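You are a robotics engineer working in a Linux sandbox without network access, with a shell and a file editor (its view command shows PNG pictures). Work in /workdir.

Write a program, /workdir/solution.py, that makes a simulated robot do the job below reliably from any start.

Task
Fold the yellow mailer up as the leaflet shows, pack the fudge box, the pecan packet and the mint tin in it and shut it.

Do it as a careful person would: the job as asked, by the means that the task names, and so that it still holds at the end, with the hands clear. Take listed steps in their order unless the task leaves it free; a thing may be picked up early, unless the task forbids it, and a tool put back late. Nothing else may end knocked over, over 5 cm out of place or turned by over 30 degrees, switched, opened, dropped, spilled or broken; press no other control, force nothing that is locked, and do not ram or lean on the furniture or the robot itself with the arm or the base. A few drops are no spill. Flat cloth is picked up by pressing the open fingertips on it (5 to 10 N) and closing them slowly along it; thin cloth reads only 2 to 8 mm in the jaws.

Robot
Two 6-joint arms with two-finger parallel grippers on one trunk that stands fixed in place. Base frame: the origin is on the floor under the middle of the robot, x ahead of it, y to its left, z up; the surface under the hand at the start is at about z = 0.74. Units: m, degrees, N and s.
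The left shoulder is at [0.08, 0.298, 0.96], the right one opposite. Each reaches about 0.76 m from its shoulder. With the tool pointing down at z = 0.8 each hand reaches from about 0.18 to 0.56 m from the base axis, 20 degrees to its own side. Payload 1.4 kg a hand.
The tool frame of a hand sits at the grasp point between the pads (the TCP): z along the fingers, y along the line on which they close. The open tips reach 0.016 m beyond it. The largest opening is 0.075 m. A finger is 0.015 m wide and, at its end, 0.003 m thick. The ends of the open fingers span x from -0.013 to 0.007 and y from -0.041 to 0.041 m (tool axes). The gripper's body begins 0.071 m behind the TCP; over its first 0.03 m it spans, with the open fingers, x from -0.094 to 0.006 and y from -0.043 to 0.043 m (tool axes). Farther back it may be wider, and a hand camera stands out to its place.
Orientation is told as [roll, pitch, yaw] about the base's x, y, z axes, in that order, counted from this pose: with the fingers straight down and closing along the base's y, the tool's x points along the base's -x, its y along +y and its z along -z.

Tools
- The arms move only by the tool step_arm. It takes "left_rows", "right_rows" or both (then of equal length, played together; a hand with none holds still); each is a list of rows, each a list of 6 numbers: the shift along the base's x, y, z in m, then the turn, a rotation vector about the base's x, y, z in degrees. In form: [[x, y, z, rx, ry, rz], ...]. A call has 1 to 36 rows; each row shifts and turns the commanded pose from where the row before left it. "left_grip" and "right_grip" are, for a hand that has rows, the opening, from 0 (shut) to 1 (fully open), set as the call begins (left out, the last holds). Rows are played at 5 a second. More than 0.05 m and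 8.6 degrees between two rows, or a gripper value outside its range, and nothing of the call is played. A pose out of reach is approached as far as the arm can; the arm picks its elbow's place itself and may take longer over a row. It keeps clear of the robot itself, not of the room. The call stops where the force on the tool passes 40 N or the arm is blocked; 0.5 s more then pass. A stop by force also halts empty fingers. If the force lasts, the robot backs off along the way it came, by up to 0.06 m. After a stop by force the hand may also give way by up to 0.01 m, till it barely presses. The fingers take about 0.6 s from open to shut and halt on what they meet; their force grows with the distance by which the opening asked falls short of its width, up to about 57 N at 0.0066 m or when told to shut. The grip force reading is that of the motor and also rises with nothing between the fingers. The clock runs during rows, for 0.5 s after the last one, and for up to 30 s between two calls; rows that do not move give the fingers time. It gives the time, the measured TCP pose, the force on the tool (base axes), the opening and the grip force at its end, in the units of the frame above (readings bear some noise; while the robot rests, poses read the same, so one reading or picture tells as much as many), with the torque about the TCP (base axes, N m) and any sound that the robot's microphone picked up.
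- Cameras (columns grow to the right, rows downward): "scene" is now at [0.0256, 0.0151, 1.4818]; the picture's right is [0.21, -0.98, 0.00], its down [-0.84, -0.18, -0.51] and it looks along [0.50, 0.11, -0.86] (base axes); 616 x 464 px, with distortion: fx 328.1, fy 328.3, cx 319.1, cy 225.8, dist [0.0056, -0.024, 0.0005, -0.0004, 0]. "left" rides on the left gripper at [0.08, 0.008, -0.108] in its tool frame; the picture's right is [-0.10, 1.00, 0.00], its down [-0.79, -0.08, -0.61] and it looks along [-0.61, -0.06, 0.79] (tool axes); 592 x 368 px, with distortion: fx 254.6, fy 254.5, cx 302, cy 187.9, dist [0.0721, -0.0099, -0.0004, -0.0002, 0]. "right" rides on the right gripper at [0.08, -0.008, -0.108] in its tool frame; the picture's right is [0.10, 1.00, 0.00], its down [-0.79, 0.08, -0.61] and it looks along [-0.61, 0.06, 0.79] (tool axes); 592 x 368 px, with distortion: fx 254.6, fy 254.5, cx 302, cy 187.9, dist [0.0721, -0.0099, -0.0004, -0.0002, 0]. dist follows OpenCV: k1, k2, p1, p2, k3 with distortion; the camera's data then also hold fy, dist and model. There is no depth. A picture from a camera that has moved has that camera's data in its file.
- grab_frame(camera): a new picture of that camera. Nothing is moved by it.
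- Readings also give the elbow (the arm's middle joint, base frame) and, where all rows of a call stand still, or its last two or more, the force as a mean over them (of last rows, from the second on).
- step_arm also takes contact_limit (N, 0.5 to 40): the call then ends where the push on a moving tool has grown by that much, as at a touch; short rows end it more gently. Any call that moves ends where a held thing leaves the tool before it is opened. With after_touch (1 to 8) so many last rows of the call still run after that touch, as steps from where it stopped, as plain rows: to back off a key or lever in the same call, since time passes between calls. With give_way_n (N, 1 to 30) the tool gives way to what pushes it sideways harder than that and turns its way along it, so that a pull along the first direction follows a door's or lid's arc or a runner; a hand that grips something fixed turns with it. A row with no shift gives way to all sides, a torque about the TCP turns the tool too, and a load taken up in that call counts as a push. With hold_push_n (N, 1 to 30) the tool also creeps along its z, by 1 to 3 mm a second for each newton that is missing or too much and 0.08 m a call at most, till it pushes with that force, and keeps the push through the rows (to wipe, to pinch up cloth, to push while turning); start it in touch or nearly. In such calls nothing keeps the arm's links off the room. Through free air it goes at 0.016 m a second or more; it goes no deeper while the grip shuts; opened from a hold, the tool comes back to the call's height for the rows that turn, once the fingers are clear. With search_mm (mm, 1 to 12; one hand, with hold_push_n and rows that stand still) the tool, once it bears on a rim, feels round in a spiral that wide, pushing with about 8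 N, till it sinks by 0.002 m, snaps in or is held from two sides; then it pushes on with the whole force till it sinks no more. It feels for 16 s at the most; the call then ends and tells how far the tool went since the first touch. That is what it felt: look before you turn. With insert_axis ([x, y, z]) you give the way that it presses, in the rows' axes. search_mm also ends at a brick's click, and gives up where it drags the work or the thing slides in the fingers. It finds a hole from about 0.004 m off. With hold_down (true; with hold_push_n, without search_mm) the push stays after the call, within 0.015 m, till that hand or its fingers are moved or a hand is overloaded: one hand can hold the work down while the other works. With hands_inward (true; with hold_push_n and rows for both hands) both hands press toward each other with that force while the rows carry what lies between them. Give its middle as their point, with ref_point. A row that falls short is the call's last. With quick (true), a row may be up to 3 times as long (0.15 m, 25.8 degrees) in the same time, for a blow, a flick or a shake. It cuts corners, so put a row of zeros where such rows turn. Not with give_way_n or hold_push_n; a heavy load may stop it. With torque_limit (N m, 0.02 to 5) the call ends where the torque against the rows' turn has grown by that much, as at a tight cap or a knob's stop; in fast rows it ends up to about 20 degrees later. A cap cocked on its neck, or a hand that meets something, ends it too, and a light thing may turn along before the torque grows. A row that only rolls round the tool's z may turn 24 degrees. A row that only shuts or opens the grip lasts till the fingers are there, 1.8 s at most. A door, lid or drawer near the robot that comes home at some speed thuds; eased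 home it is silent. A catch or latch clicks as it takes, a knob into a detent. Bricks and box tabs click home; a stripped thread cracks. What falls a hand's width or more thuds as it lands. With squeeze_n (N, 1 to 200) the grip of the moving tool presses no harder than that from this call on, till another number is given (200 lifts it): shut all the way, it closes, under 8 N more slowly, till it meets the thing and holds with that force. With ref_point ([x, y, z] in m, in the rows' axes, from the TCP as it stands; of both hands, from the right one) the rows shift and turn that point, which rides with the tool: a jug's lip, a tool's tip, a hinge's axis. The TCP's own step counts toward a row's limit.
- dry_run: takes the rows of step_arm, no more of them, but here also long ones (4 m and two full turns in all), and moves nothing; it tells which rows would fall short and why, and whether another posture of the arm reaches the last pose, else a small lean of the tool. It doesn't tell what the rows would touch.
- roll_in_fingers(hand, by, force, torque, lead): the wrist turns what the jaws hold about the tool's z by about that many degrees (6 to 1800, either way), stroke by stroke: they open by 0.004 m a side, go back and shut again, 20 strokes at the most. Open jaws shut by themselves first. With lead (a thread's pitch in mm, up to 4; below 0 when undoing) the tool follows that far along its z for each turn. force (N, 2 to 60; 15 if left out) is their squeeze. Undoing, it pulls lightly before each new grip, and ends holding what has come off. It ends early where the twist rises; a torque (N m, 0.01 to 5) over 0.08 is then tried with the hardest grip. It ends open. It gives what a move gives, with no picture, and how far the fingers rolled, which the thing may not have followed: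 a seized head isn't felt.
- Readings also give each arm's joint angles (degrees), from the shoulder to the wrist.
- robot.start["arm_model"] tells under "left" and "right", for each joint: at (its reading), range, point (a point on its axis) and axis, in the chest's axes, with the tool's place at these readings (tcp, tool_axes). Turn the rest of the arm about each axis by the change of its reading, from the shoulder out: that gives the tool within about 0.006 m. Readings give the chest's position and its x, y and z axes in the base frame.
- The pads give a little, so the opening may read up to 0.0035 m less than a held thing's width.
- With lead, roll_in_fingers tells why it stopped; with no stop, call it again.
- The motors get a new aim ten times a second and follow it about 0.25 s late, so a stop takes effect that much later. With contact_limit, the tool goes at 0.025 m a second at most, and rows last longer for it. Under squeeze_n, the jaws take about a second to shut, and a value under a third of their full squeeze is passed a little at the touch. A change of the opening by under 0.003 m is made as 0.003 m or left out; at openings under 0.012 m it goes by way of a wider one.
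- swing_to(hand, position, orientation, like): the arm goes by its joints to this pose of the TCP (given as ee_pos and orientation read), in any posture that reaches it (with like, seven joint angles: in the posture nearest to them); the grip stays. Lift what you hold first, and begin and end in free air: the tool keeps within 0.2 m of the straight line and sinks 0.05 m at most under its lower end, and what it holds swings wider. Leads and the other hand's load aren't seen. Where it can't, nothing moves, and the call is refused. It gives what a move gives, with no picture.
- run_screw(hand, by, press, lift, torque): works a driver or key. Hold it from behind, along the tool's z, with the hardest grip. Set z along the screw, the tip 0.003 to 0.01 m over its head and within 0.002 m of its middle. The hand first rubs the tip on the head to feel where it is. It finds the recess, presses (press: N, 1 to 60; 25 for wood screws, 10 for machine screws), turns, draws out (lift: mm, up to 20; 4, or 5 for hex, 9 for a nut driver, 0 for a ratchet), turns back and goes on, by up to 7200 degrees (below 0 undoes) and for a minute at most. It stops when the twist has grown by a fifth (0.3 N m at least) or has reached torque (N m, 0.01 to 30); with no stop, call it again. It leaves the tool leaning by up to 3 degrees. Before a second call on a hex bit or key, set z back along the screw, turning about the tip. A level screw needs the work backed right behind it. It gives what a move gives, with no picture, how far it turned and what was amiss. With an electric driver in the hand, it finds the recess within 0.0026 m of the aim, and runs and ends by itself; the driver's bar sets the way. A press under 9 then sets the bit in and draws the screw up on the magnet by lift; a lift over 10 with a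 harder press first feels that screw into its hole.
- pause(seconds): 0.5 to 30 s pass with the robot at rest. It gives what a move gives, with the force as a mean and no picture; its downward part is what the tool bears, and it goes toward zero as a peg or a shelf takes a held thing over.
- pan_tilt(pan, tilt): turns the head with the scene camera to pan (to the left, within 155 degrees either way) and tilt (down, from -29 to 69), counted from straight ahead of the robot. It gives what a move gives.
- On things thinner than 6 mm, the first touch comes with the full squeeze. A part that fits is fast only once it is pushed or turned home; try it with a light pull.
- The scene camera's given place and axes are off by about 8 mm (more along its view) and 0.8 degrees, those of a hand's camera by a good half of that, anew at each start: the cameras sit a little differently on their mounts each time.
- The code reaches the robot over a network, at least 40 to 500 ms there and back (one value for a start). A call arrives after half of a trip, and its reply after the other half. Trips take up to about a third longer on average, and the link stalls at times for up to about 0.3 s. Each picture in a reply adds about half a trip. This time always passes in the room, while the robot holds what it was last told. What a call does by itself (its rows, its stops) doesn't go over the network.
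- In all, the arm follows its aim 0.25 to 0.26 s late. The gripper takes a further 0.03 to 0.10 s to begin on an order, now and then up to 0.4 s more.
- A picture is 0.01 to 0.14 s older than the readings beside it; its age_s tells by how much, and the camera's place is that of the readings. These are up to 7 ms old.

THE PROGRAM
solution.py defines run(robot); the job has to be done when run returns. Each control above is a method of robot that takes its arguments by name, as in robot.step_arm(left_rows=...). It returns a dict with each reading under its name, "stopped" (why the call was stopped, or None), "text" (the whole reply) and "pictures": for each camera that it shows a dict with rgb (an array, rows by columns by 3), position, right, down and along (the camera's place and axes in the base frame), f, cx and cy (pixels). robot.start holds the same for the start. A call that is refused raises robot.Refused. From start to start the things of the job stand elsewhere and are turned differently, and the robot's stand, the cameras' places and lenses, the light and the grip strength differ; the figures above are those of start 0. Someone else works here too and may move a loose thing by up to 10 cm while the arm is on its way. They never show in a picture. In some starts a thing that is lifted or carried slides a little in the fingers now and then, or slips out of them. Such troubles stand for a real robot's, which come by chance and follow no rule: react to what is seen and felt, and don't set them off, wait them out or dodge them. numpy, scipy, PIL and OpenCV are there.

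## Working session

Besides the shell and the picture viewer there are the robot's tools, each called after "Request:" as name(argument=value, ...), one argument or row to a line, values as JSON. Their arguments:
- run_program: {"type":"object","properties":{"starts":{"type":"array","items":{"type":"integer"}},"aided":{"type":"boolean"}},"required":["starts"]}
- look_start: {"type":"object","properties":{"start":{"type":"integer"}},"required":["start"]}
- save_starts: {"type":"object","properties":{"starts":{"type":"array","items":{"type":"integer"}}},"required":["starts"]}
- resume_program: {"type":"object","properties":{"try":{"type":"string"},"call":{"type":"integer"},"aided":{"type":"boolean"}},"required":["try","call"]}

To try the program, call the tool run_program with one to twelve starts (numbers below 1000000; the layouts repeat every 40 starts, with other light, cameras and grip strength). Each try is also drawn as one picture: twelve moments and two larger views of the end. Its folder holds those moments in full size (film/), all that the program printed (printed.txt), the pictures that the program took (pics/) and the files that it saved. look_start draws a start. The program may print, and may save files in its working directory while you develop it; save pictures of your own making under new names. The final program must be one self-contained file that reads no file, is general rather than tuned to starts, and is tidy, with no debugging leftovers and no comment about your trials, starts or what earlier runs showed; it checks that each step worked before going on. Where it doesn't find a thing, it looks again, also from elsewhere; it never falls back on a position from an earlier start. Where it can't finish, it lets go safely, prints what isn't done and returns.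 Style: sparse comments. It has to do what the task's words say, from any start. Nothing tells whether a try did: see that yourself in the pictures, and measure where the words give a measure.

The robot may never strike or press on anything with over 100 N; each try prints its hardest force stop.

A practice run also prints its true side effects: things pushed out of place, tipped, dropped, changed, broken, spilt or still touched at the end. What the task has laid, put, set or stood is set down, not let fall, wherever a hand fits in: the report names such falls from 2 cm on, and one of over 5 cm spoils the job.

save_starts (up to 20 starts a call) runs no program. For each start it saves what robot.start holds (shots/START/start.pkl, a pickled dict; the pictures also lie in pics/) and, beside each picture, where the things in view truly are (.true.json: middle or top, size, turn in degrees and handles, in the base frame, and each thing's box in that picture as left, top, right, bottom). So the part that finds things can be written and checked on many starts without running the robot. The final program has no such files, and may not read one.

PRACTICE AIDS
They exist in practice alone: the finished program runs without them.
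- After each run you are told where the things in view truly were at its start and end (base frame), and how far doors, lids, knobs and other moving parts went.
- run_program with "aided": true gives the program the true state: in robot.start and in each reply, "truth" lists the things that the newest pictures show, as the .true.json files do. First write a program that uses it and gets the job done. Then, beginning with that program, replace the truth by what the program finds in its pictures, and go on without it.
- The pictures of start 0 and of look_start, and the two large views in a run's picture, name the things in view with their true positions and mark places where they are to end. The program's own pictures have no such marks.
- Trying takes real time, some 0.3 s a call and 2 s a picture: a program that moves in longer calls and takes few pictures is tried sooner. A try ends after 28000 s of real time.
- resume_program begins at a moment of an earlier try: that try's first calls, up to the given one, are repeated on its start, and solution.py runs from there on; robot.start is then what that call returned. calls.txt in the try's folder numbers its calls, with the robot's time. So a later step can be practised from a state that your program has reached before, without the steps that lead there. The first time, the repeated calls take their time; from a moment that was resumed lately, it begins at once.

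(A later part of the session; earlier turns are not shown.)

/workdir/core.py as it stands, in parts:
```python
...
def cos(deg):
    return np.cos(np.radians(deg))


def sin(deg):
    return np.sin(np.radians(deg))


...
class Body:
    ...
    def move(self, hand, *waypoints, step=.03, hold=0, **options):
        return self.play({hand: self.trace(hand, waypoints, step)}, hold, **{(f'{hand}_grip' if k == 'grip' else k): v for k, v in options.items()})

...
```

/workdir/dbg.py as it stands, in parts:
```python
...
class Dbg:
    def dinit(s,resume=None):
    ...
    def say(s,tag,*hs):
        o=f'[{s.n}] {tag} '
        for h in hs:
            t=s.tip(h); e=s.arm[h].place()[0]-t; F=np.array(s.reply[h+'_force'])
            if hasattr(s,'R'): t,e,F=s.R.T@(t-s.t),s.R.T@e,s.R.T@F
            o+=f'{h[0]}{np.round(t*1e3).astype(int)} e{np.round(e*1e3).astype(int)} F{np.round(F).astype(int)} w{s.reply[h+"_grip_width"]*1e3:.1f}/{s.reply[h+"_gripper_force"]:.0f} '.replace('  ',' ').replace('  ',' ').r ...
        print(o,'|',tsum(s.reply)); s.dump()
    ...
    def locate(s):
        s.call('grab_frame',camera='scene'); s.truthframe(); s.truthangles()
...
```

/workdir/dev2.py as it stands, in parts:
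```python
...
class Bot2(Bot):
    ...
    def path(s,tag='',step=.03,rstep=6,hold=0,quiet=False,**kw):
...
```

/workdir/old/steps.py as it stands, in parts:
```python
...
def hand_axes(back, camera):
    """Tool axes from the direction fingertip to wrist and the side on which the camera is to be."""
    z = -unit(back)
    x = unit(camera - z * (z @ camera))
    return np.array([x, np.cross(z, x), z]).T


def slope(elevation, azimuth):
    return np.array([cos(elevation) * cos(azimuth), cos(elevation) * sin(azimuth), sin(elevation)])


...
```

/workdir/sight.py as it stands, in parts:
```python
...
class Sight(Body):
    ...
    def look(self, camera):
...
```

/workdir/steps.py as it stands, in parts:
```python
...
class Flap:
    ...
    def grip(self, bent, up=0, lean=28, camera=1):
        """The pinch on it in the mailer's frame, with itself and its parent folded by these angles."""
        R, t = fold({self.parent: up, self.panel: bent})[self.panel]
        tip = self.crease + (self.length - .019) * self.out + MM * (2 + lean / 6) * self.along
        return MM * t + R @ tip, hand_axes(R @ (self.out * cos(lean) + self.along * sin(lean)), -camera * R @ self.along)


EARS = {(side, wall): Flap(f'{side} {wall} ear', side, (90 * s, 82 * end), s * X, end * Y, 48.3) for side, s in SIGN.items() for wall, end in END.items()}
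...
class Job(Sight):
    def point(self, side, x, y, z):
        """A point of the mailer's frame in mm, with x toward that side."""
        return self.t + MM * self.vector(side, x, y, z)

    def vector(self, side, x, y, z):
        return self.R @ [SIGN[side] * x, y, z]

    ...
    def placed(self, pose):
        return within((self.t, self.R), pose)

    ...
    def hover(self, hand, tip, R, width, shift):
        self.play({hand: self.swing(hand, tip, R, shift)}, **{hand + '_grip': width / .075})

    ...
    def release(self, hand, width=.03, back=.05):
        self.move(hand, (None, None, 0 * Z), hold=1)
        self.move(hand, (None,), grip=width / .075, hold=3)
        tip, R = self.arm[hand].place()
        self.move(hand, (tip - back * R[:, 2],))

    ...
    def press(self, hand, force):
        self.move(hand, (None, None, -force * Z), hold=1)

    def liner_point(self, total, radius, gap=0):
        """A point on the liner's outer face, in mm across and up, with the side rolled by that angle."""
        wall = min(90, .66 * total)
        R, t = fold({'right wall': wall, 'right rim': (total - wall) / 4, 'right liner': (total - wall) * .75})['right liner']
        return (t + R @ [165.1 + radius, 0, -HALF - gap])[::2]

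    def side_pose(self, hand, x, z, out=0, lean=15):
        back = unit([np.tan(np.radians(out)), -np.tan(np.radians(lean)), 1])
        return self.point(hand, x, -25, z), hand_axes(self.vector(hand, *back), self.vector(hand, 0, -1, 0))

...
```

Request:
resume_program(
  try="042_start0",
  call=69,
  aided=true,
)

```text
start 0: the program ran to its end; ended at 249 s after 42 calls; force stops 0; side effects: care box front is still touched; picture: runs/054_start0/film.png
truly, at the start (base frame, m): yellow mailer middle [0.4, 0.108, 0.741], turned -89.0 degrees; fudge box middle [0.301, 0.407, 0.749], turned -158.0 degrees; yellow mailer inside top [0.404, 0.108, 0.743], turned -89.0 degrees; pecan packet middle [0.553, 0.327, 0.748], turned -106.0 degrees; mint tin middle [0.438, -0.321, 0.748], turned 178.0 degrees; yellow mailer right front ear middle [0.317, -0.007, 0.741], turned to -0.0 degrees (shut 90.0, open 0.0); yellow mailer left front ear middle [0.313, 0.22, 0.741], turned to -0.0 degrees (shut 90.0, open 0.0); yellow mailer right outer wall middle [0.402, -0.018, 0.741], turned to -0.0 degrees (shut 90.0, open 0.0); yellow mailer front wall middle [0.314, 0.106, 0.741], turned to 0.0 degrees (shut 90.0, open 0.0); yellow mailer right wall top middle [0.403, -0.054, 0.741], turned to 0.0 degrees (shut 90.0, open 0.0); yellow mailer left wall top middle [0.398, 0.27, 0.741], turned to 0.0 degrees (shut 90.0, open 0.0); yellow mailer right inner wall middle [0.403, -0.089, 0.741], turned to 0.0 degrees (shut 90.0, open 0.0); yellow mailer left inner wall middle [0.397, 0.305, 0.741], turned to 0.0 degrees (shut 90.0, open 0.0); yellow mailer left outer wall middle [0.398, 0.234, 0.741], turned to -0.0 degrees (shut 90.0, open 0.0); yellow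 mailer left back ear middle [0.483, 0.223, 0.741], turned to 0.0 degrees (shut 90.0, open 0.0); yellow mailer right back ear middle [0.487, -0.004, 0.741], turned to 0.0 degrees (shut 90.0, open 0.0)
truly, at the end (base frame, m): yellow mailer middle [0.395, -0.008, 0.742], turned -91.0 degrees; fudge box middle [0.301, 0.407, 0.749], turned -158.0 degrees; yellow mailer inside top [0.399, -0.008, 0.743], turned -91.0 degrees; pecan packet middle [0.553, 0.327, 0.748], turned -106.0 degrees; mint tin middle [0.397, -0.369, 0.748], turned 173.0 degrees; yellow mailer right front ear middle [0.336, -0.12, 0.773], turned to -1.3 degrees (shut 90.0, open 0.0); yellow mailer left inner wall middle [0.397, 0.097, 0.811], turned to 76.7 degrees (shut 90.0, open 0.0); yellow mailer front wall middle [0.339, -0.007, 0.774], turned to 88.0 degrees (shut 90.0, open 0.0); yellow mailer left wall top middle [0.398, 0.127, 0.796], turned to 30.0 degrees (shut 90.0, open 0.0); yellow mailer right outer wall middle [0.391, -0.134, 0.742], turned to 0.2 degrees (shut 90.0, open 0.0); yellow mailer left front ear middle [0.365, 0.085, 0.774], turned to 84.9 degrees (shut 90.0, open 0.0); yellow mailer left outer wall middle [0.397, 0.106, 0.767], turned to 51.2 degrees (shut 90.0, open 0.0); yellow mailer right wall top middle [0.391, -0.17, 0.742], turned to 0.0 degrees (shut 90.0, open 0.0); yellow mailer right inner wall middle [0.39, -0.205, 0.742], turned to -0.0 degrees (shut 90.0, open 0.0); yellow mailer right back ear middle [0.477, -0.124, 0.742], turned to 1.1 degrees (shut 90.0, open 0.0); yellow mailer back wall middle [0.481, -0.01, 0.742], turned to -0.0 degrees (shut 90.0, open 0.0)
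truly, parts that move: yellow mailer right front ear turns from 90 (shut) to 0 (open) degrees: -0 at the start, -11.5 to 20.2 on the way, -1.3 at the end; yellow mailer left front ear turns from 90 (shut) to 0 (open) degrees: -0 at the start, -5.3 to 148.3 on the way, 84.9 at the end; yellow mailer right outer wall turns from 90 (shut) to 0 (open) degrees: -0 at the start, -0 to 1.1 on the way, 0.2 at the end; yellow mailer front wall turns from 90 (shut) to 0 (open) degrees: 0 at the start, 0 to 140.3 on the way, 88 at the end; yellow mailer right wall top turns from 90 (shut) to 0 (open) degrees: 0 at the start, -0.1 to 0 on the way, 0 at the end; yellow mailer left wall top turns from 90 (shut) to 0 (open) degrees: 0 at the start, -3.2 to 55.9 on the way, 30 at the end; yellow mailer right inner wall turns from 90 (shut) to 0 (open) degrees: 0 at the start, 0 to 0 on the way, -0 at the end; yellow mailer left inner wall turns from 90 (shut) to 0 (open) degrees: 0 at the start, 0 to 138.4 on the way, 76.7 at the end
y-92 t0 F=88 lfe=-1 rfe=-1 lbe=1 rbe=1 lt=2 li=38 
[83] caught l[-200 -32 4] e[7 5 -4] F[-2 0 11] w61.2/8  | M[0.395, -0.009, 0.742] y-92 t0 F=88 lfe=-1 rfe=-1 lbe=1 rbe=1 lt=-3 li=8 
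[84] rolled l[-189 -32 27] e[5 5 -6] F[-2 0 16] w61.2/8  | M[0.395, -0.009, 0.742] y-92 t0 F=88 lfe=-1 rfe=-1 lbe=1 rbe=1 li=43 
[86] spanned l[-225 -31 89] e[0 0 2] F[1 2 0] w74.9/0  | M[0.395, -0.009, 0.742] y-92 t0 F=88 lfe=-1 rfe=-1 rbe=1 lt=-1 li=16 
[89] behind l[-125 -81 16] e[1 7 0] F[0 1 1] w0.0/0  | M[0.395, -0.009, 0.742] y-92 t0 F=88 lfe=-1 rfe=-1 lbe=1 rbe=1 lt=-1 li=16 
[90] 90 l[-97 -21 19] e[3 0 -1] F[-2 -1 1] w0.0/0  | M[0.395, -0.009, 0.742] y-92 t0 F=88 lfe=91 rfe=-1 lbe=1 lt=-2 li=14 
[91] swept l[-63 -31 19] e[1 -4 -1] F[0 3 -1] w0.0/0  | M[0.395, -0.009, 0.742] y-92 t0 F=88 lfe=148 rfe=-1 lbe=1 lt=-2 li=14 
[92] out l[-160 -15 89] e[0 -3 1] F[0 0 -1] w0.0/0  | M[0.395, -0.009, 0.742] y-92 t0 F=88 lfe=76 rfe=-1 lbe=1 rbe=1 lt=-2 li=14 
[93]   | M[0.395, -0.009, 0.742] y-92 t0 F=88 lfe=76 rfe=-1 lbe=1 rbe=1 lt=-2 li=14 
[96] under l[-218 -30 5] e[2 5 1] F[-1 1 -1] w0.0/0  | M[0.395, -0.009, 0.742] y-92 t0 F=88 lfe=76 rfe=-1 lbe=1 rbe=1 li=17 
[97] 120 l[-82 -24 110] e[-5 -1 -2] F[-1 -1 1] w0.0/0  | M[0.395, -0.009, 0.742] y-92 t0 F=88 lfe=89 rfe=-1 lbe=1 rbe=1 lo=85 lt=8 li=29 
[99] down l[-86 -24 43] e[-1 -1 -3] F[1 1 1] w70.6/0  | M[0.395, -0.009, 0.741] y-91 t0 F=88 lfe=89 rfe=-1 lbe=1 lo=89 lt=13 li=120 
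[100] w52 l[-77 -22 42] e[-6 -3 -4] F[-1 -2 3] w52.3/0  | M[0.394, -0.008, 0.741] y-91 t0 F=88 lfe=89 rfe=-1 lbe=1 lo=86 lt=11 li=122 
[101] w36 l[-81 -21 41] e[-5 -4 -3] F[1 1 1] w36.7/0  | M[0.395, -0.008, 0.741] y-91 t0 F=88 lfe=89 rfe=-1 lbe=1 lo=89 lt=11 li=132 
[102] w22 l[-84 -21 40] e[-5 -4 -2] F[2 1 1] w22.6/5  | M[0.394, -0.008, 0.741] y-91 t0 F=88 lfe=90 rfe=-1 lbe=1 lo=90 lt=16 li=138 
[103] w0 l[-90 -22 40] e[0 -3 -2] F[2 1 0] w8.2/50  | M[0.395, -0.008, 0.742] y-91 t0 F=88 lfe=90 rfe=-1 lbe=1 lo=90 lt=54 li=125 
[106] pushed l[-90 -21 38] e[1 -2 0] F[3 3 11] w8.2/50  | M[0.395, -0.008, 0.742] y-91 t0 F=88 lfe=90 rfe=-1 lbe=1 lo=90 lt=56 li=124 
[107] free l[-90 -20 40] e[1 -4 -2] F[2 0 0] w8.2/50  | M[0.395, -0.008, 0.742] y-91 t0 F=88 lfe=90 rfe=-1 lbe=1 lo=90 lt=56 li=124 
[108] opened l[-89 -20 40] e[0 -3 -2] F[1 0 0] w37.1/0  | M[0.395, -0.008, 0.742] y-91 t0 F=88 lfe=89 rfe=-1 lbe=1 lo=89 lt=42 li=113 
[110] up l[-87 -17 123] e[-3 -8 -3] F[0 1 -1] w37.1/0  | M[0.395, -0.008, 0.742] y-91 t0 F=88 lfe=85 rfe=-1 rbe=1 lo=51 lt=30 li=77
```

```bash
cd /workdir; python3 - <<'EOF'
s=open('steps.py').read()
i=s.index('    def liner_point(')
s=s[:i]+'''    def side_pose(self, hand, x, z, elevation=90, lean=18):
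        """A pose whose jaws close across the hand's own side of the mailer."""
        back = cos(lean) * slope(elevation, 0) - sin(lean) * Y
        return self.point(hand, x, -25, z), hand_axes(self.vector(hand, *back), self.vector(hand, 0, -1, 0))

    def side_way(self, hand, *stages, **options):
        self.move(hand, *[self.side_pose(hand, *stage) for stage in stages], **{'step': .012, **options})

    def stand(self, hand):
        """Stands a side up between the open jaws and pinches it together with the front ear."""
        self.hover(hand, *self.side_pose(hand, 225, 23, 42), .045, .06 * Z)
        self.side_way(hand, (225, 23, 42), (197, 23, 42))
        self.say('under', hand)
        self.side_way(hand, (179, 41, 45), (147, 61, 52, 22), (116, 67, 68, 30), (94, 63, 85, 38), (92, 51, 90, 38), step=.015)
        self.say('stood', hand)
        self.move(hand, (None,), grip=0, squeeze_n=200, hold=4)
        self.say('pinched', hand)

    def right_back(self, hand):
        ear = EARS[hand, 'back']
        up, bent = self.angles['back'], self.angles[ear.panel]
        self.hover(hand, *self.placed(ear.grip(bent, up, 42)), .04, .06 * Z)
        self.move(hand, self.placed(ear.grip(bent, up, 42)), step=.012)
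        self.move(hand, (None,), grip=0, squeeze_n=14, hold=5)
        self.say('pinched', hand)
        self.move(hand, *[self.placed(ear.grip(80, a, 42)) for a in np.linspace(up, 90, 6)], (None, None, self.vector(hand, 0, -1.5, -2)), step=.008, hold=1)
        self.say('upright', hand)

    def roll(self, hand):
        """Gets under a side's raised edge, stands the side up and rolls its liner over."""
        self.hover(hand, *self.side_pose(hand, 240, 6, 42), 0, .06 * Z)
        self.side_way(hand, (240, 6, 42), (216, 6, 42), step=.01)
        self.say('under', hand)
        self.side_way(hand, (199, 24, 43), (180, 46, 46), (160, 66, 50), (134, 80, 60), (108, 87, 72), (90, 88, 85), step=.015)
        self.say('stood', hand)
        self.side_way(hand, (94, 83), grip=.048 / .075, squeeze_n=200, hold=1)
        self.say('open', hand)
        self.side_way(hand, (85, 66), step=.008)
        self.say('level', hand)
        self.side_way(hand, (83, 46), step=.008)
        self.say('down', hand)

    def lock(self, hand):
        for width, x, z in ((32, 85, 36), (18, 89, 31), (0, 90, 28)):
            self.side_way(hand, (x, z), grip=width / 75, step=.004, hold=2)
            self.say(f'w{width}', hand)
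'''
open('steps.py','w').write(s)
EOF
cat > solution.py <<'EOF'
import sys; sys.path.insert(0,'/workdir')
from dbg import *
from steps import *
class B(Dbg,Job):
    pass
def run(robot):
    b=B(robot); b.dinit(('047',163)); k='left'; h='right'
    b.stand(h); b.press(h,8)
    b.release(k,.04); b.locate(); b.say('',h)
    b.right_back(k)
    b.move(h,(None,None,b.vector(h,-4,0,-11)),hold=2); b.say('brake',h)
    b.release(k,.04); b.locate(); b.say('',h)
    b.roll(k); b.lock(k); b.locate(); b.look(k)
    b.move(k,(None,),grip=.5,hold=4); b.say('opened',k)
    b.move(k,b.side_pose(k,90,120)); b.locate(); b.say('up',k); b.look(k)
EOF
python3 fake.py | tail -1
```

```text
ok t 46.099999999999994
```

Request:
resume_program(
  try="047_start0",
  call=163,
  aided=true,
)

```text
start 0: the program ran to its end; ended at 429 s after 33 calls; force stops 0; side effects: care box right front ear is still touched; care box right side is still touched; care box right roll is still touched; care box right inner is still touched; picture: runs/055_start0/film.png
truly, at the start (base frame, m): yellow mailer middle [0.4, 0.108, 0.741], turned -89.0 degrees; fudge box middle [0.301, 0.407, 0.749], turned -158.0 degrees; yellow mailer inside top [0.404, 0.108, 0.743], turned -89.0 degrees; pecan packet middle [0.553, 0.327, 0.748], turned -106.0 degrees; mint tin middle [0.438, -0.321, 0.748], turned 178.0 degrees; yellow mailer right front ear middle [0.317, -0.007, 0.741], turned to -0.0 degrees (shut 90.0, open 0.0); yellow mailer left front ear middle [0.313, 0.22, 0.741], turned to -0.0 degrees (shut 90.0, open 0.0); yellow mailer right outer wall middle [0.402, -0.018, 0.741], turned to -0.0 degrees (shut 90.0, open 0.0); yellow mailer front wall middle [0.314, 0.106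, 0.741], turned to 0.0 degrees (shut 90.0, open 0.0); yellow mailer right wall top middle [0.403, -0.054, 0.741], turned to 0.0 degrees (shut 90.0, open 0.0); yellow mailer left wall top middle [0.398, 0.27, 0.741], turned to 0.0 degrees (shut 90.0, open 0.0); yellow mailer right inner wall middle [0.403, -0.089, 0.741], turned to 0.0 degrees (shut 90.0, open 0.0); yellow mailer left inner wall middle [0.397, 0.305, 0.741], turned to 0.0 degrees (shut 90.0, open 0.0); yellow mailer left outer wall middle [0.398, 0.234, 0.741], turned to -0.0 degrees (shut 90.0, open 0.0); yellow mailer left back ear middle [0.483, 0.223, 0.741], turned to 0.0 degrees (shut 90.0, open 0.0); yellow mailer right back ear middle [0.487, -0.004, 0.741], turned to 0.0 degrees (shut 90.0, open 0.0)
truly, at the end (base frame, m): yellow mailer middle [0.395, -0.001, 0.741], turned -90.0 degrees; fudge box middle [0.301, 0.407, 0.749], turned -158.0 degrees; yellow mailer inside top [0.399, -0.001, 0.743], turned -90.0 degrees; pecan packet middle [0.553, 0.327, 0.748], turned -106.0 degrees; yellow mailer right wall top middle [0.395, -0.094, 0.81], turned to 0.4 degrees (shut 90.0, open 0.0); yellow mailer right front ear middle [0.363, -0.091, 0.774], turned to 89.8 degrees (shut 90.0, open 0.0); yellow mailer right outer wall middle [0.395, -0.095, 0.774], turned to 90.4 degrees (shut 90.0, open 0.0); yellow mailer right inner wall middle [0.395, -0.093, 0.845], turned to 1.2 degrees (shut 90.0, open 0.0); yellow mailer left inner wall middle [0.395, 0.107, 0.816], turned to 59.0 degrees (shut 90.0, open 0.0); yellow mailer right back ear middle [0.431, -0.091, 0.776], turned to 90.4 degrees (shut 90.0, open 0.0); yellow mailer left wall top middle [0.395, 0.134, 0.795], turned to 37.2 degrees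 (shut 90.0, open 0.0); yellow mailer left front ear middle [0.363, 0.091, 0.774], turned to 83.3 degrees (shut 90.0, open 0.0); yellow mailer front wall middle [0.339, -0.001, 0.774], turned to 86.3 degrees (shut 90.0, open 0.0); yellow mailer left lid wing middle [0.469, 0.104, 0.857], turned to 0.9 degrees (shut 90.0, open 0.0); yellow mailer left outer wall middle [0.395, 0.113, 0.767], turned to 49.9 degrees (shut 90.0, open 0.0); yellow mailer right lid wing middle [0.469, -0.108, 0.857], turned to 0.9 degrees (shut 90.0, open 0.0)
truly, parts that move: yellow mailer right front ear turns from 90 (shut) to 0 (open) degrees: -0 at the start, -1.2 to 147.5 on the way, 89.8 at the end; yellow mailer left front ear turns from 90 (shut) to 0 (open) degrees: -0 at the start, -0 to 91.4 on the way, 83.3 at the end; yellow mailer right outer wall turns from 90 (shut) to 0 (open) degrees: -0 at the start, -1 to 90.4 on the way, 90.4 at the end; yellow mailer front wall turns from 90 (shut) to 0 (open) degrees: 0 at the start, 0 to 87.2 on the way, 86.3 at the end; yellow mailer right wall top turns from 90 (shut) to 0 (open) degrees: 0 at the start, -3.2 to 3.3 on the way, 0.4 at the end; yellow mailer left wall top turns from 90 (shut) to 0 (open) degrees: 0 at the start, -1.3 to 72.7 on the way, 37.2 at the end; yellow mailer right inner wall turns from 90 (shut) to 0 (open) degrees: 0 at the start, -0.1 to 43 on the way, 1.2 at the end; yellow mailer left inner wall turns from 90 (shut) to 0 (open) degrees: 0 at the start, 0 to 112.8 on the way, 59 at the end
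1 li=14 ro=67 rt=3 ri=21 
[167] pinched r[92 -19 57] e[0 -6 -6] F[2 -3 5] w5.1/57  | M[0.395, -0.005, 0.742] y-91 t0 F=86 B=56 lfe=79 rfe=90 lbe=73 rbe=90 lt=-1 li=14 ro=90 ri=2 
[172]  r[95 -22 57] e[-1 -5 -6] F[2 -3 13] w5.1/57  | M[0.395, -0.005, 0.741] y-91 t0 F=86 B=56 lfe=79 rfe=90 lbe=73 rbe=90 lt=-1 li=14 ro=90 lw=1 rw=1 
[175] pinched l[-100 49 46] e[2 3 2] F[-1 0 2] w2.7/14  | M[0.395, -0.005, 0.741] y-91 t0 F=86 B=56 lfe=79 rfe=90 lbe=73 rbe=90 lt=-1 li=14 ro=90 lw=1 rw=1 
[176] upright l[-96 21 36] e[1 4 3] F[1 3 1] w2.7/14  | M[0.393, -0.003, 0.741] y-89 t0 F=86 B=89 lfe=79 rfe=90 lbe=78 rbe=90 lt=-1 li=14 ro=90 lw=1 rw=1 
[177] brake r[91 -23 56] e[3 -4 -5] F[6 -3 16] w5.1/57  | M[0.393, -0.003, 0.741] y-89 t0 F=86 B=89 lfe=79 rfe=90 lbe=78 rbe=90 lt=-1 li=14 ro=90 lw=1 rw=1 
[181]  r[92 -24 56] e[3 -4 -5] F[7 -2 18] w5.1/57  | M[0.394, -0.003, 0.741] y-90 t0 F=86 B=89 lfe=79 rfe=90 lbe=73 rbe=90 lt=-1 li=14 ro=90 lw=1 rw=1 
[183] under l[-216 -31 5] e[0 6 1] F[-2 1 0] w0.0/44  | M[0.394, -0.002, 0.741] y-90 t0 F=86 B=89 lfe=79 rfe=90 lbe=73 rbe=90 lt=2 li=17 ro=90 rw=1 
[184] stood l[-90 -23 90] e[0 -2 -2] F[-1 -2 3] w0.0/44  | M[0.394, -0.002, 0.741] y-90 t0 F=86 B=79 lfe=90 rfe=90 lbe=90 rbe=90 lo=90 lt=5 li=22 ro=90 rw=1 
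[185] open l[-108 -26 87] e[14 1 -4] F[-5 -1 5] w48.0/0  | M[0.394, -0.002, 0.741] y-90 t0 F=86 B=79 lfe=91 rfe=90 lbe=91 rbe=90 lo=90 lt=20 li=33 ro=90 rw=1 
[186] level l[-101 -26 77] e[16 1 -11] F[-5 -2 9] w48.0/0  | M[0.394, -0.002, 0.741] y-90 t0 F=86 B=79 lfe=91 rfe=90 lbe=91 rbe=90 lo=90 lt=52 li=42 ro=90 rw=1 
[187] down l[-81 -21 52] e[-2 -4 -6] F[1 0 3] w48.4/0  | M[0.394, -0.002, 0.741] y-90 t0 F=86 B=79 lfe=89 rfe=90 lbe=92 rbe=90 lo=89 lt=73 li=56 ro=90 rw=1 
[188] w32 l[-82 -20 40] e[-3 -5 -4] F[0 1 3] w30.0/1  | M[0.394, -0.002, 0.741] y-90 t0 F=86 B=79 lfe=89 rfe=90 lbe=90 rbe=90 lo=89 lt=69 li=80 ro=90 rw=1 
[189] w18 l[-88 -20 38] e[-1 -5 -7] F[0 0 5] w17.5/3  | M[0.395, -0.002, 0.741] y-90 t0 F=86 B=80 lfe=90 rfe=90 lbe=91 rbe=90 lo=90 lt=66 li=101 ro=90 rw=1 
[190] w0 l[-91 -21 37] e[1 -4 -9] F[-2 -2 12] w8.6/54  | M[0.395, -0.002, 0.741] y-90 t0 F=86 B=80 lfe=90 rfe=90 lbe=90 rbe=90 lo=90 lt=67 li=113 ro=90 
[193] opened l[-87 -23 30] e[-2 -3 -2] F[0 0 1] w37.4/1  | M[0.395, -0.002, 0.741] y-90 t0 F=86 lfe=89 rfe=90 lbe=89 rbe=90 lo=89 lt=60 li=98 ro=90 ri=1 
[195] up l[-86 -26 120] e[-3 1 0] F[0 0 -1] w37.4/0  | M[0.395, -0.001, 0.741] y-90 t0 F=86 lfe=83 rfe=90 rbe=90 lo=50 lt=37 li=59 ro=90 ri=1
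```

```bash
cd /workdir; ls; wc -l core.py see.py sight.py steps.py dbg.py fake.py; cat core.py
```

```text
__pycache__
core.py
dbg.py
dev.py
dev2.py
fake.py
geo.py
kin.py
model.py
mont.py
old
pics
runs
see.py
shots
sight.py
solution.py
start0
steps.py
tmp
vis0.py
  239 core.py
  197 see.py
  116 sight.py
  356 steps.py
   56 dbg.py
   28 fake.py
  992 total
import re

import cv2
import numpy as np
from scipy.spatial.transform import Rotation

LEFT, RIGHT = 'left', 'right'
HANDS = (LEFT, RIGHT)
OTHER = {LEFT: RIGHT, RIGHT: LEFT}
SIGN = {LEFT: -1, RIGHT: 1}
X, Y, Z = np.eye(3)
DOWN = np.diag([-1., 1., -1.])
TIP = np.array([-.002, 0, .016])
JOINTS = [0, 1, 3, 4, 5, 6]
FRICTION = np.radians([.28, 1.05, .82, .7, .7, .75])
STIFFNESS = np.array([80, 80, 80, 10, 10, 10.])


class Trouble(Exception):
    pass


class OutOfReach(Trouble):
    pass


def cos(deg):
    return np.cos(np.radians(deg))


def sin(deg):
    return np.sin(np.radians(deg))


def wrap(deg, period=360):
    return (deg + period / 2) % period - period / 2


def unit(v):
    return np.asarray(v, float) / np.linalg.norm(v)


def rotation(v):
    return cv2.Rodrigues(np.asarray(v, float))[0]


def turn(axis, deg):
    return rotation(np.radians(deg) * np.asarray(axis, float))


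def rotvec(R):
    v = np.array([R[2, 1] - R[1, 2], R[0, 2] - R[2, 0], R[1, 0] - R[0, 1]]) / 2
    s = np.linalg.norm(v)
    return v if s < 1e-9 else v * np.arctan2(s, (np.trace(R) - 1) / 2) / s


class Chain:
    """An arm's kinematics; error holds its joints' offsets and the shift and turn of its shoulder."""

    def __init__(self, start, name, error=np.zeros(12)):
        model = start['arm_model'][name]
        chest = np.array(start['chest axes']).T
        C, shoulder = rotation(error[9:]) @ chest, np.array(model['point'][0])
        origin = start['chest position'] + chest @ shoulder + error[6:9]
        self.q0 = np.radians(np.array(model['at'])[JOINTS]) - error[:6]
        self.low, self.high = np.radians(np.array(model['range'])[JOINTS]).T
        self.points = (np.array(model['point'])[JOINTS] - shoulder) @ C.T + origin
        self.axes = [unit(C @ a) for a in np.array(model['axis'])[JOINTS]]
        self.R0 = Rotation.from_matrix(C @ np.array(model['tool_axes']).T).as_matrix()
        self.tip0 = C @ (model['tcp'] - shoulder) + origin + self.R0 @ TIP

    def forward(self, q):
        R, t, axes, points = np.eye(3), np.zeros(3), [], []
        for axis, point, angle in zip(self.axes, self.points, q - self.q0):
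            axes.append(R @ axis)
            points.append(R @ point + t)
            R = R @ rotation(axis * angle)
            t = points[-1] - R @ point
        tip = R @ self.tip0 + t
        return tip, R @ self.R0, np.array(axes), np.cross(axes, tip - points)

    def solve(self, tip, R, q, slack=0., weight=.2):
        low, high = self.low - slack, self.high + slack
        for _ in range(40):
            p, Rq, axes, levers = self.forward(q)
            error = np.r_[tip - p, weight * rotvec(R @ Rq.T)]
            J = np.hstack([levers, weight * axes])
            for _ in range(3):
                dq = np.linalg.solve(J @ J.T + 1e-5 * np.eye(6), J @ error)
                stuck = (q <= low) & (dq < 0) | (q >= high) & (dq > 0)
                if not stuck.any():
                    break
                J[stuck] = 0
            if error @ error < 1e-10 or np.abs(dq).max() < 1e-5:
                break
            q = np.clip(q + dq * min(1, .4 / np.abs(dq).max()), low, high)
        return q, np.linalg.norm(error)

    def nearly(self, tip, R, q):
        """A posture that reaches the point, with the hand turned a little otherwise where it has to be."""
        exact, error = self.solve(tip, R, q)
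        if error > 5e-4:
            exact, error = self.solve(tip, R, q, -.02, .02)
        if error > .005:
            raise OutOfReach(f'a hand cannot reach {np.round(tip, 3)}')
        return exact


class Arm:
    """One arm as its motors read and as it really stands, and the aim that it was last given."""

    def __init__(self, start, name):
        self.name = name
        self.read = self.real = Chain(start, name)
        self.rest(start)

    def rest(self, reply):
        self.command, self.q, self.drag, self.force = self.pose(reply), self.joints(reply), np.zeros(6), np.zeros(6)

    def pose(self, reply):
        R = Rotation.from_euler('xyz', reply[self.name + '_orientation'], degrees=True).as_matrix() @ DOWN
        return np.array(reply[self.name + '_ee_pos']), R

    def joints(self, reply):
        p, R = self.pose(reply)
        return self.read.solve(p + R @ TIP, R, np.radians(np.array(reply[self.name + '_joint angles'])[JOINTS]), .1)[0]

    def place(self, q=None):
        return self.real.forward(self.q if q is None else q)[:2]

    def posture(self, tip, R):
        for seed in (self.q, np.radians([0, 40, 80, 40, 90, 0]), np.radians([0, 40, 60, 40, 90 + 40 * SIGN[self.name], 0])):
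            q, error = self.real.solve(tip, R, seed)
            if error < 5e-4:
                return q
        raise OutOfReach(f'the {self.name} hand cannot reach {np.round(tip, 3)}')

    def room(self, q):
        """How far a posture is from the joints' ends in degrees, and from the robot's body in like measure."""
        tip, R = self.place(q)
        wrist, camera = tip - .2 * R[:, 2], tip + R @ [.083, 0, -.128]
        gaps = tip[0] - .21, wrist[0] - .185, camera[0] - .14, np.linalg.norm((wrist - self.real.points[0])[:2]) - .175
        return min(np.degrees(np.r_[q - self.real.low, self.real.high - q, q[2] - .4, 1.1 + SIGN[self.name] * q[0]]).min(), 400 * min(gaps))

    def margin(self, poses):
        try:
            q, least = self.posture(*poses[0][:2]), 90
        except OutOfReach:
            return -1
        for pose in poses:
            q, error = self.real.solve(*pose[:2], q)
            least = min(least, self.room(q) if error < 5e-4 else -1)
        return least

    def aim(self, q, drag, force):
        """The TCP command that holds posture q against the joints' friction and pushes with this force."""
        axes, levers = self.real.forward(q)[2:]
        q = q + FRICTION * drag + np.hstack([levers, axes]) @ force / STIFFNESS
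        tip, R = self.read.forward(np.clip(q, self.read.low + .002, self.read.high - .002))[:2]
        return tip - R @ TIP, R


class Body:
    """Moves the fingertips along waypoints (tip, axes, force); None keeps what was."""

    def __init__(self, robot):
        self.robot = robot
        self.reply = robot.start
        self.arm = {h: Arm(robot.start, h) for h in HANDS}

    def call(self, name, **args):
        reply = getattr(self.robot, name)(**args)
        self.reply = {**self.reply, **reply}
        return self.reply

    def felt(self, hand):
        arm = self.arm[hand]
        return arm.place(arm.joints(self.reply))

    def tip(self, hand):
        return self.felt(hand)[0]

    def trace(self, hand, waypoints, step):
        arm = self.arm[hand]
        q, (tip, R), force, track = arm.q, arm.place(), arm.force, []
        for waypoint in waypoints:
            goal = [old if new is None else np.array(new, float) for new, old in zip(list(waypoint) + [None] * 2, (tip, R, force))]
            swing, goal[2] = rotvec(goal[1] @ R.T), np.r_[goal[2], 0, 0, 0][:6]
            n = int(max(np.linalg.norm(goal[0] - tip) / step, np.linalg.norm(swing) / .1, np.linalg.norm(goal[2] - force) / 3) - .01) + 1
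            for u in np.arange(1, n + 1) / n:
                q = arm.real.nearly(tip + u * (goal[0] - tip), rotation(u * swing) @ R, q)
                track.append((q, force + u * (goal[2] - force)))
            tip, R, force = goal
        return track

    def move(self, hand, *waypoints, step=.03, hold=0, **options):
        return self.play({hand: self.trace(hand, waypoints, step)}, hold, **{(f'{hand}_grip' if k == 'grip' else k): v for k, v in options.items()})

    def swing(self, hand, tip, R, shift=0):
        """The way to a pose, or to a place so far from it, by the joints, as a track."""
        arm = self.arm[hand]
        goal = arm.real.nearly(tip + shift, R, arm.posture(tip, R))
        start, R0 = arm.place()
        n = int(max(np.abs(goal - arm.q).max() / .13, np.linalg.norm(tip + shift - start) / .04, np.linalg.norm(rotvec(R @ R0.T)) / .12)) + 1
        return [(arm.q + (goal - arm.q) * k / n, np.zeros(6)) for k in range(1, n + 1)]

    def play(self, tracks, hold=0, **options):
        length = max(map(len, tracks.values())) + hold
        states = {h: [(self.arm[h].q, self.arm[h].drag, self.arm[h].force, self.arm[h].command)] for h in tracks}
        for i in range(length):
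            new = {}
            for h, track in tracks.items():
                q, force = track[min(i, len(track) - 1)]
                last = states[h][-1]
                drag = np.clip(last[1] + (q - last[0]) / np.radians(.15), -1, 1)
                p, R = self.arm[h].aim(q, drag, force)
                new[h] = q, drag, force, p - last[3][0], rotvec(R @ last[3][1].T)
            parts = int(max(max(np.linalg.norm(s[3]) / .049, np.linalg.norm(s[4]) / .146) for s in new.values())) + 1
            for h, (q, drag, force, shift, swing) in new.items():
                for _ in range(parts):
                    p, R = states[h][-1][3]
                    states[h].append((q, drag, force, (p + shift / parts, rotation(swing / parts) @ R)))
        count = len(next(iter(states.values()))) - 1
        for first in range(0, count, 36):
            last = min(first + 36, count)
            for h, track in states.items():
                poses = [s[3] for s in track[first:last + 1]]
                options[h + '_rows'] = [np.r_[b[0] - a[0], np.degrees(rotvec(b[1] @ a[1].T))].tolist() for a, b in zip(poses, poses[1:])]
                arm = self.arm[h]
                arm.q, arm.drag, arm.force, arm.command = track[last]
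            self.call('step_arm', **options)
            short = 'out of reach' in self.reply['text']
            if short or self.reply['stopped']:
                for h in tracks:
                    self.arm[h].rest(self.reply)
                if short or 'contact_limit' not in options:
                    raise Trouble(self.reply['stopped'] or 'a move fell short')
                break
        return self.reply
```

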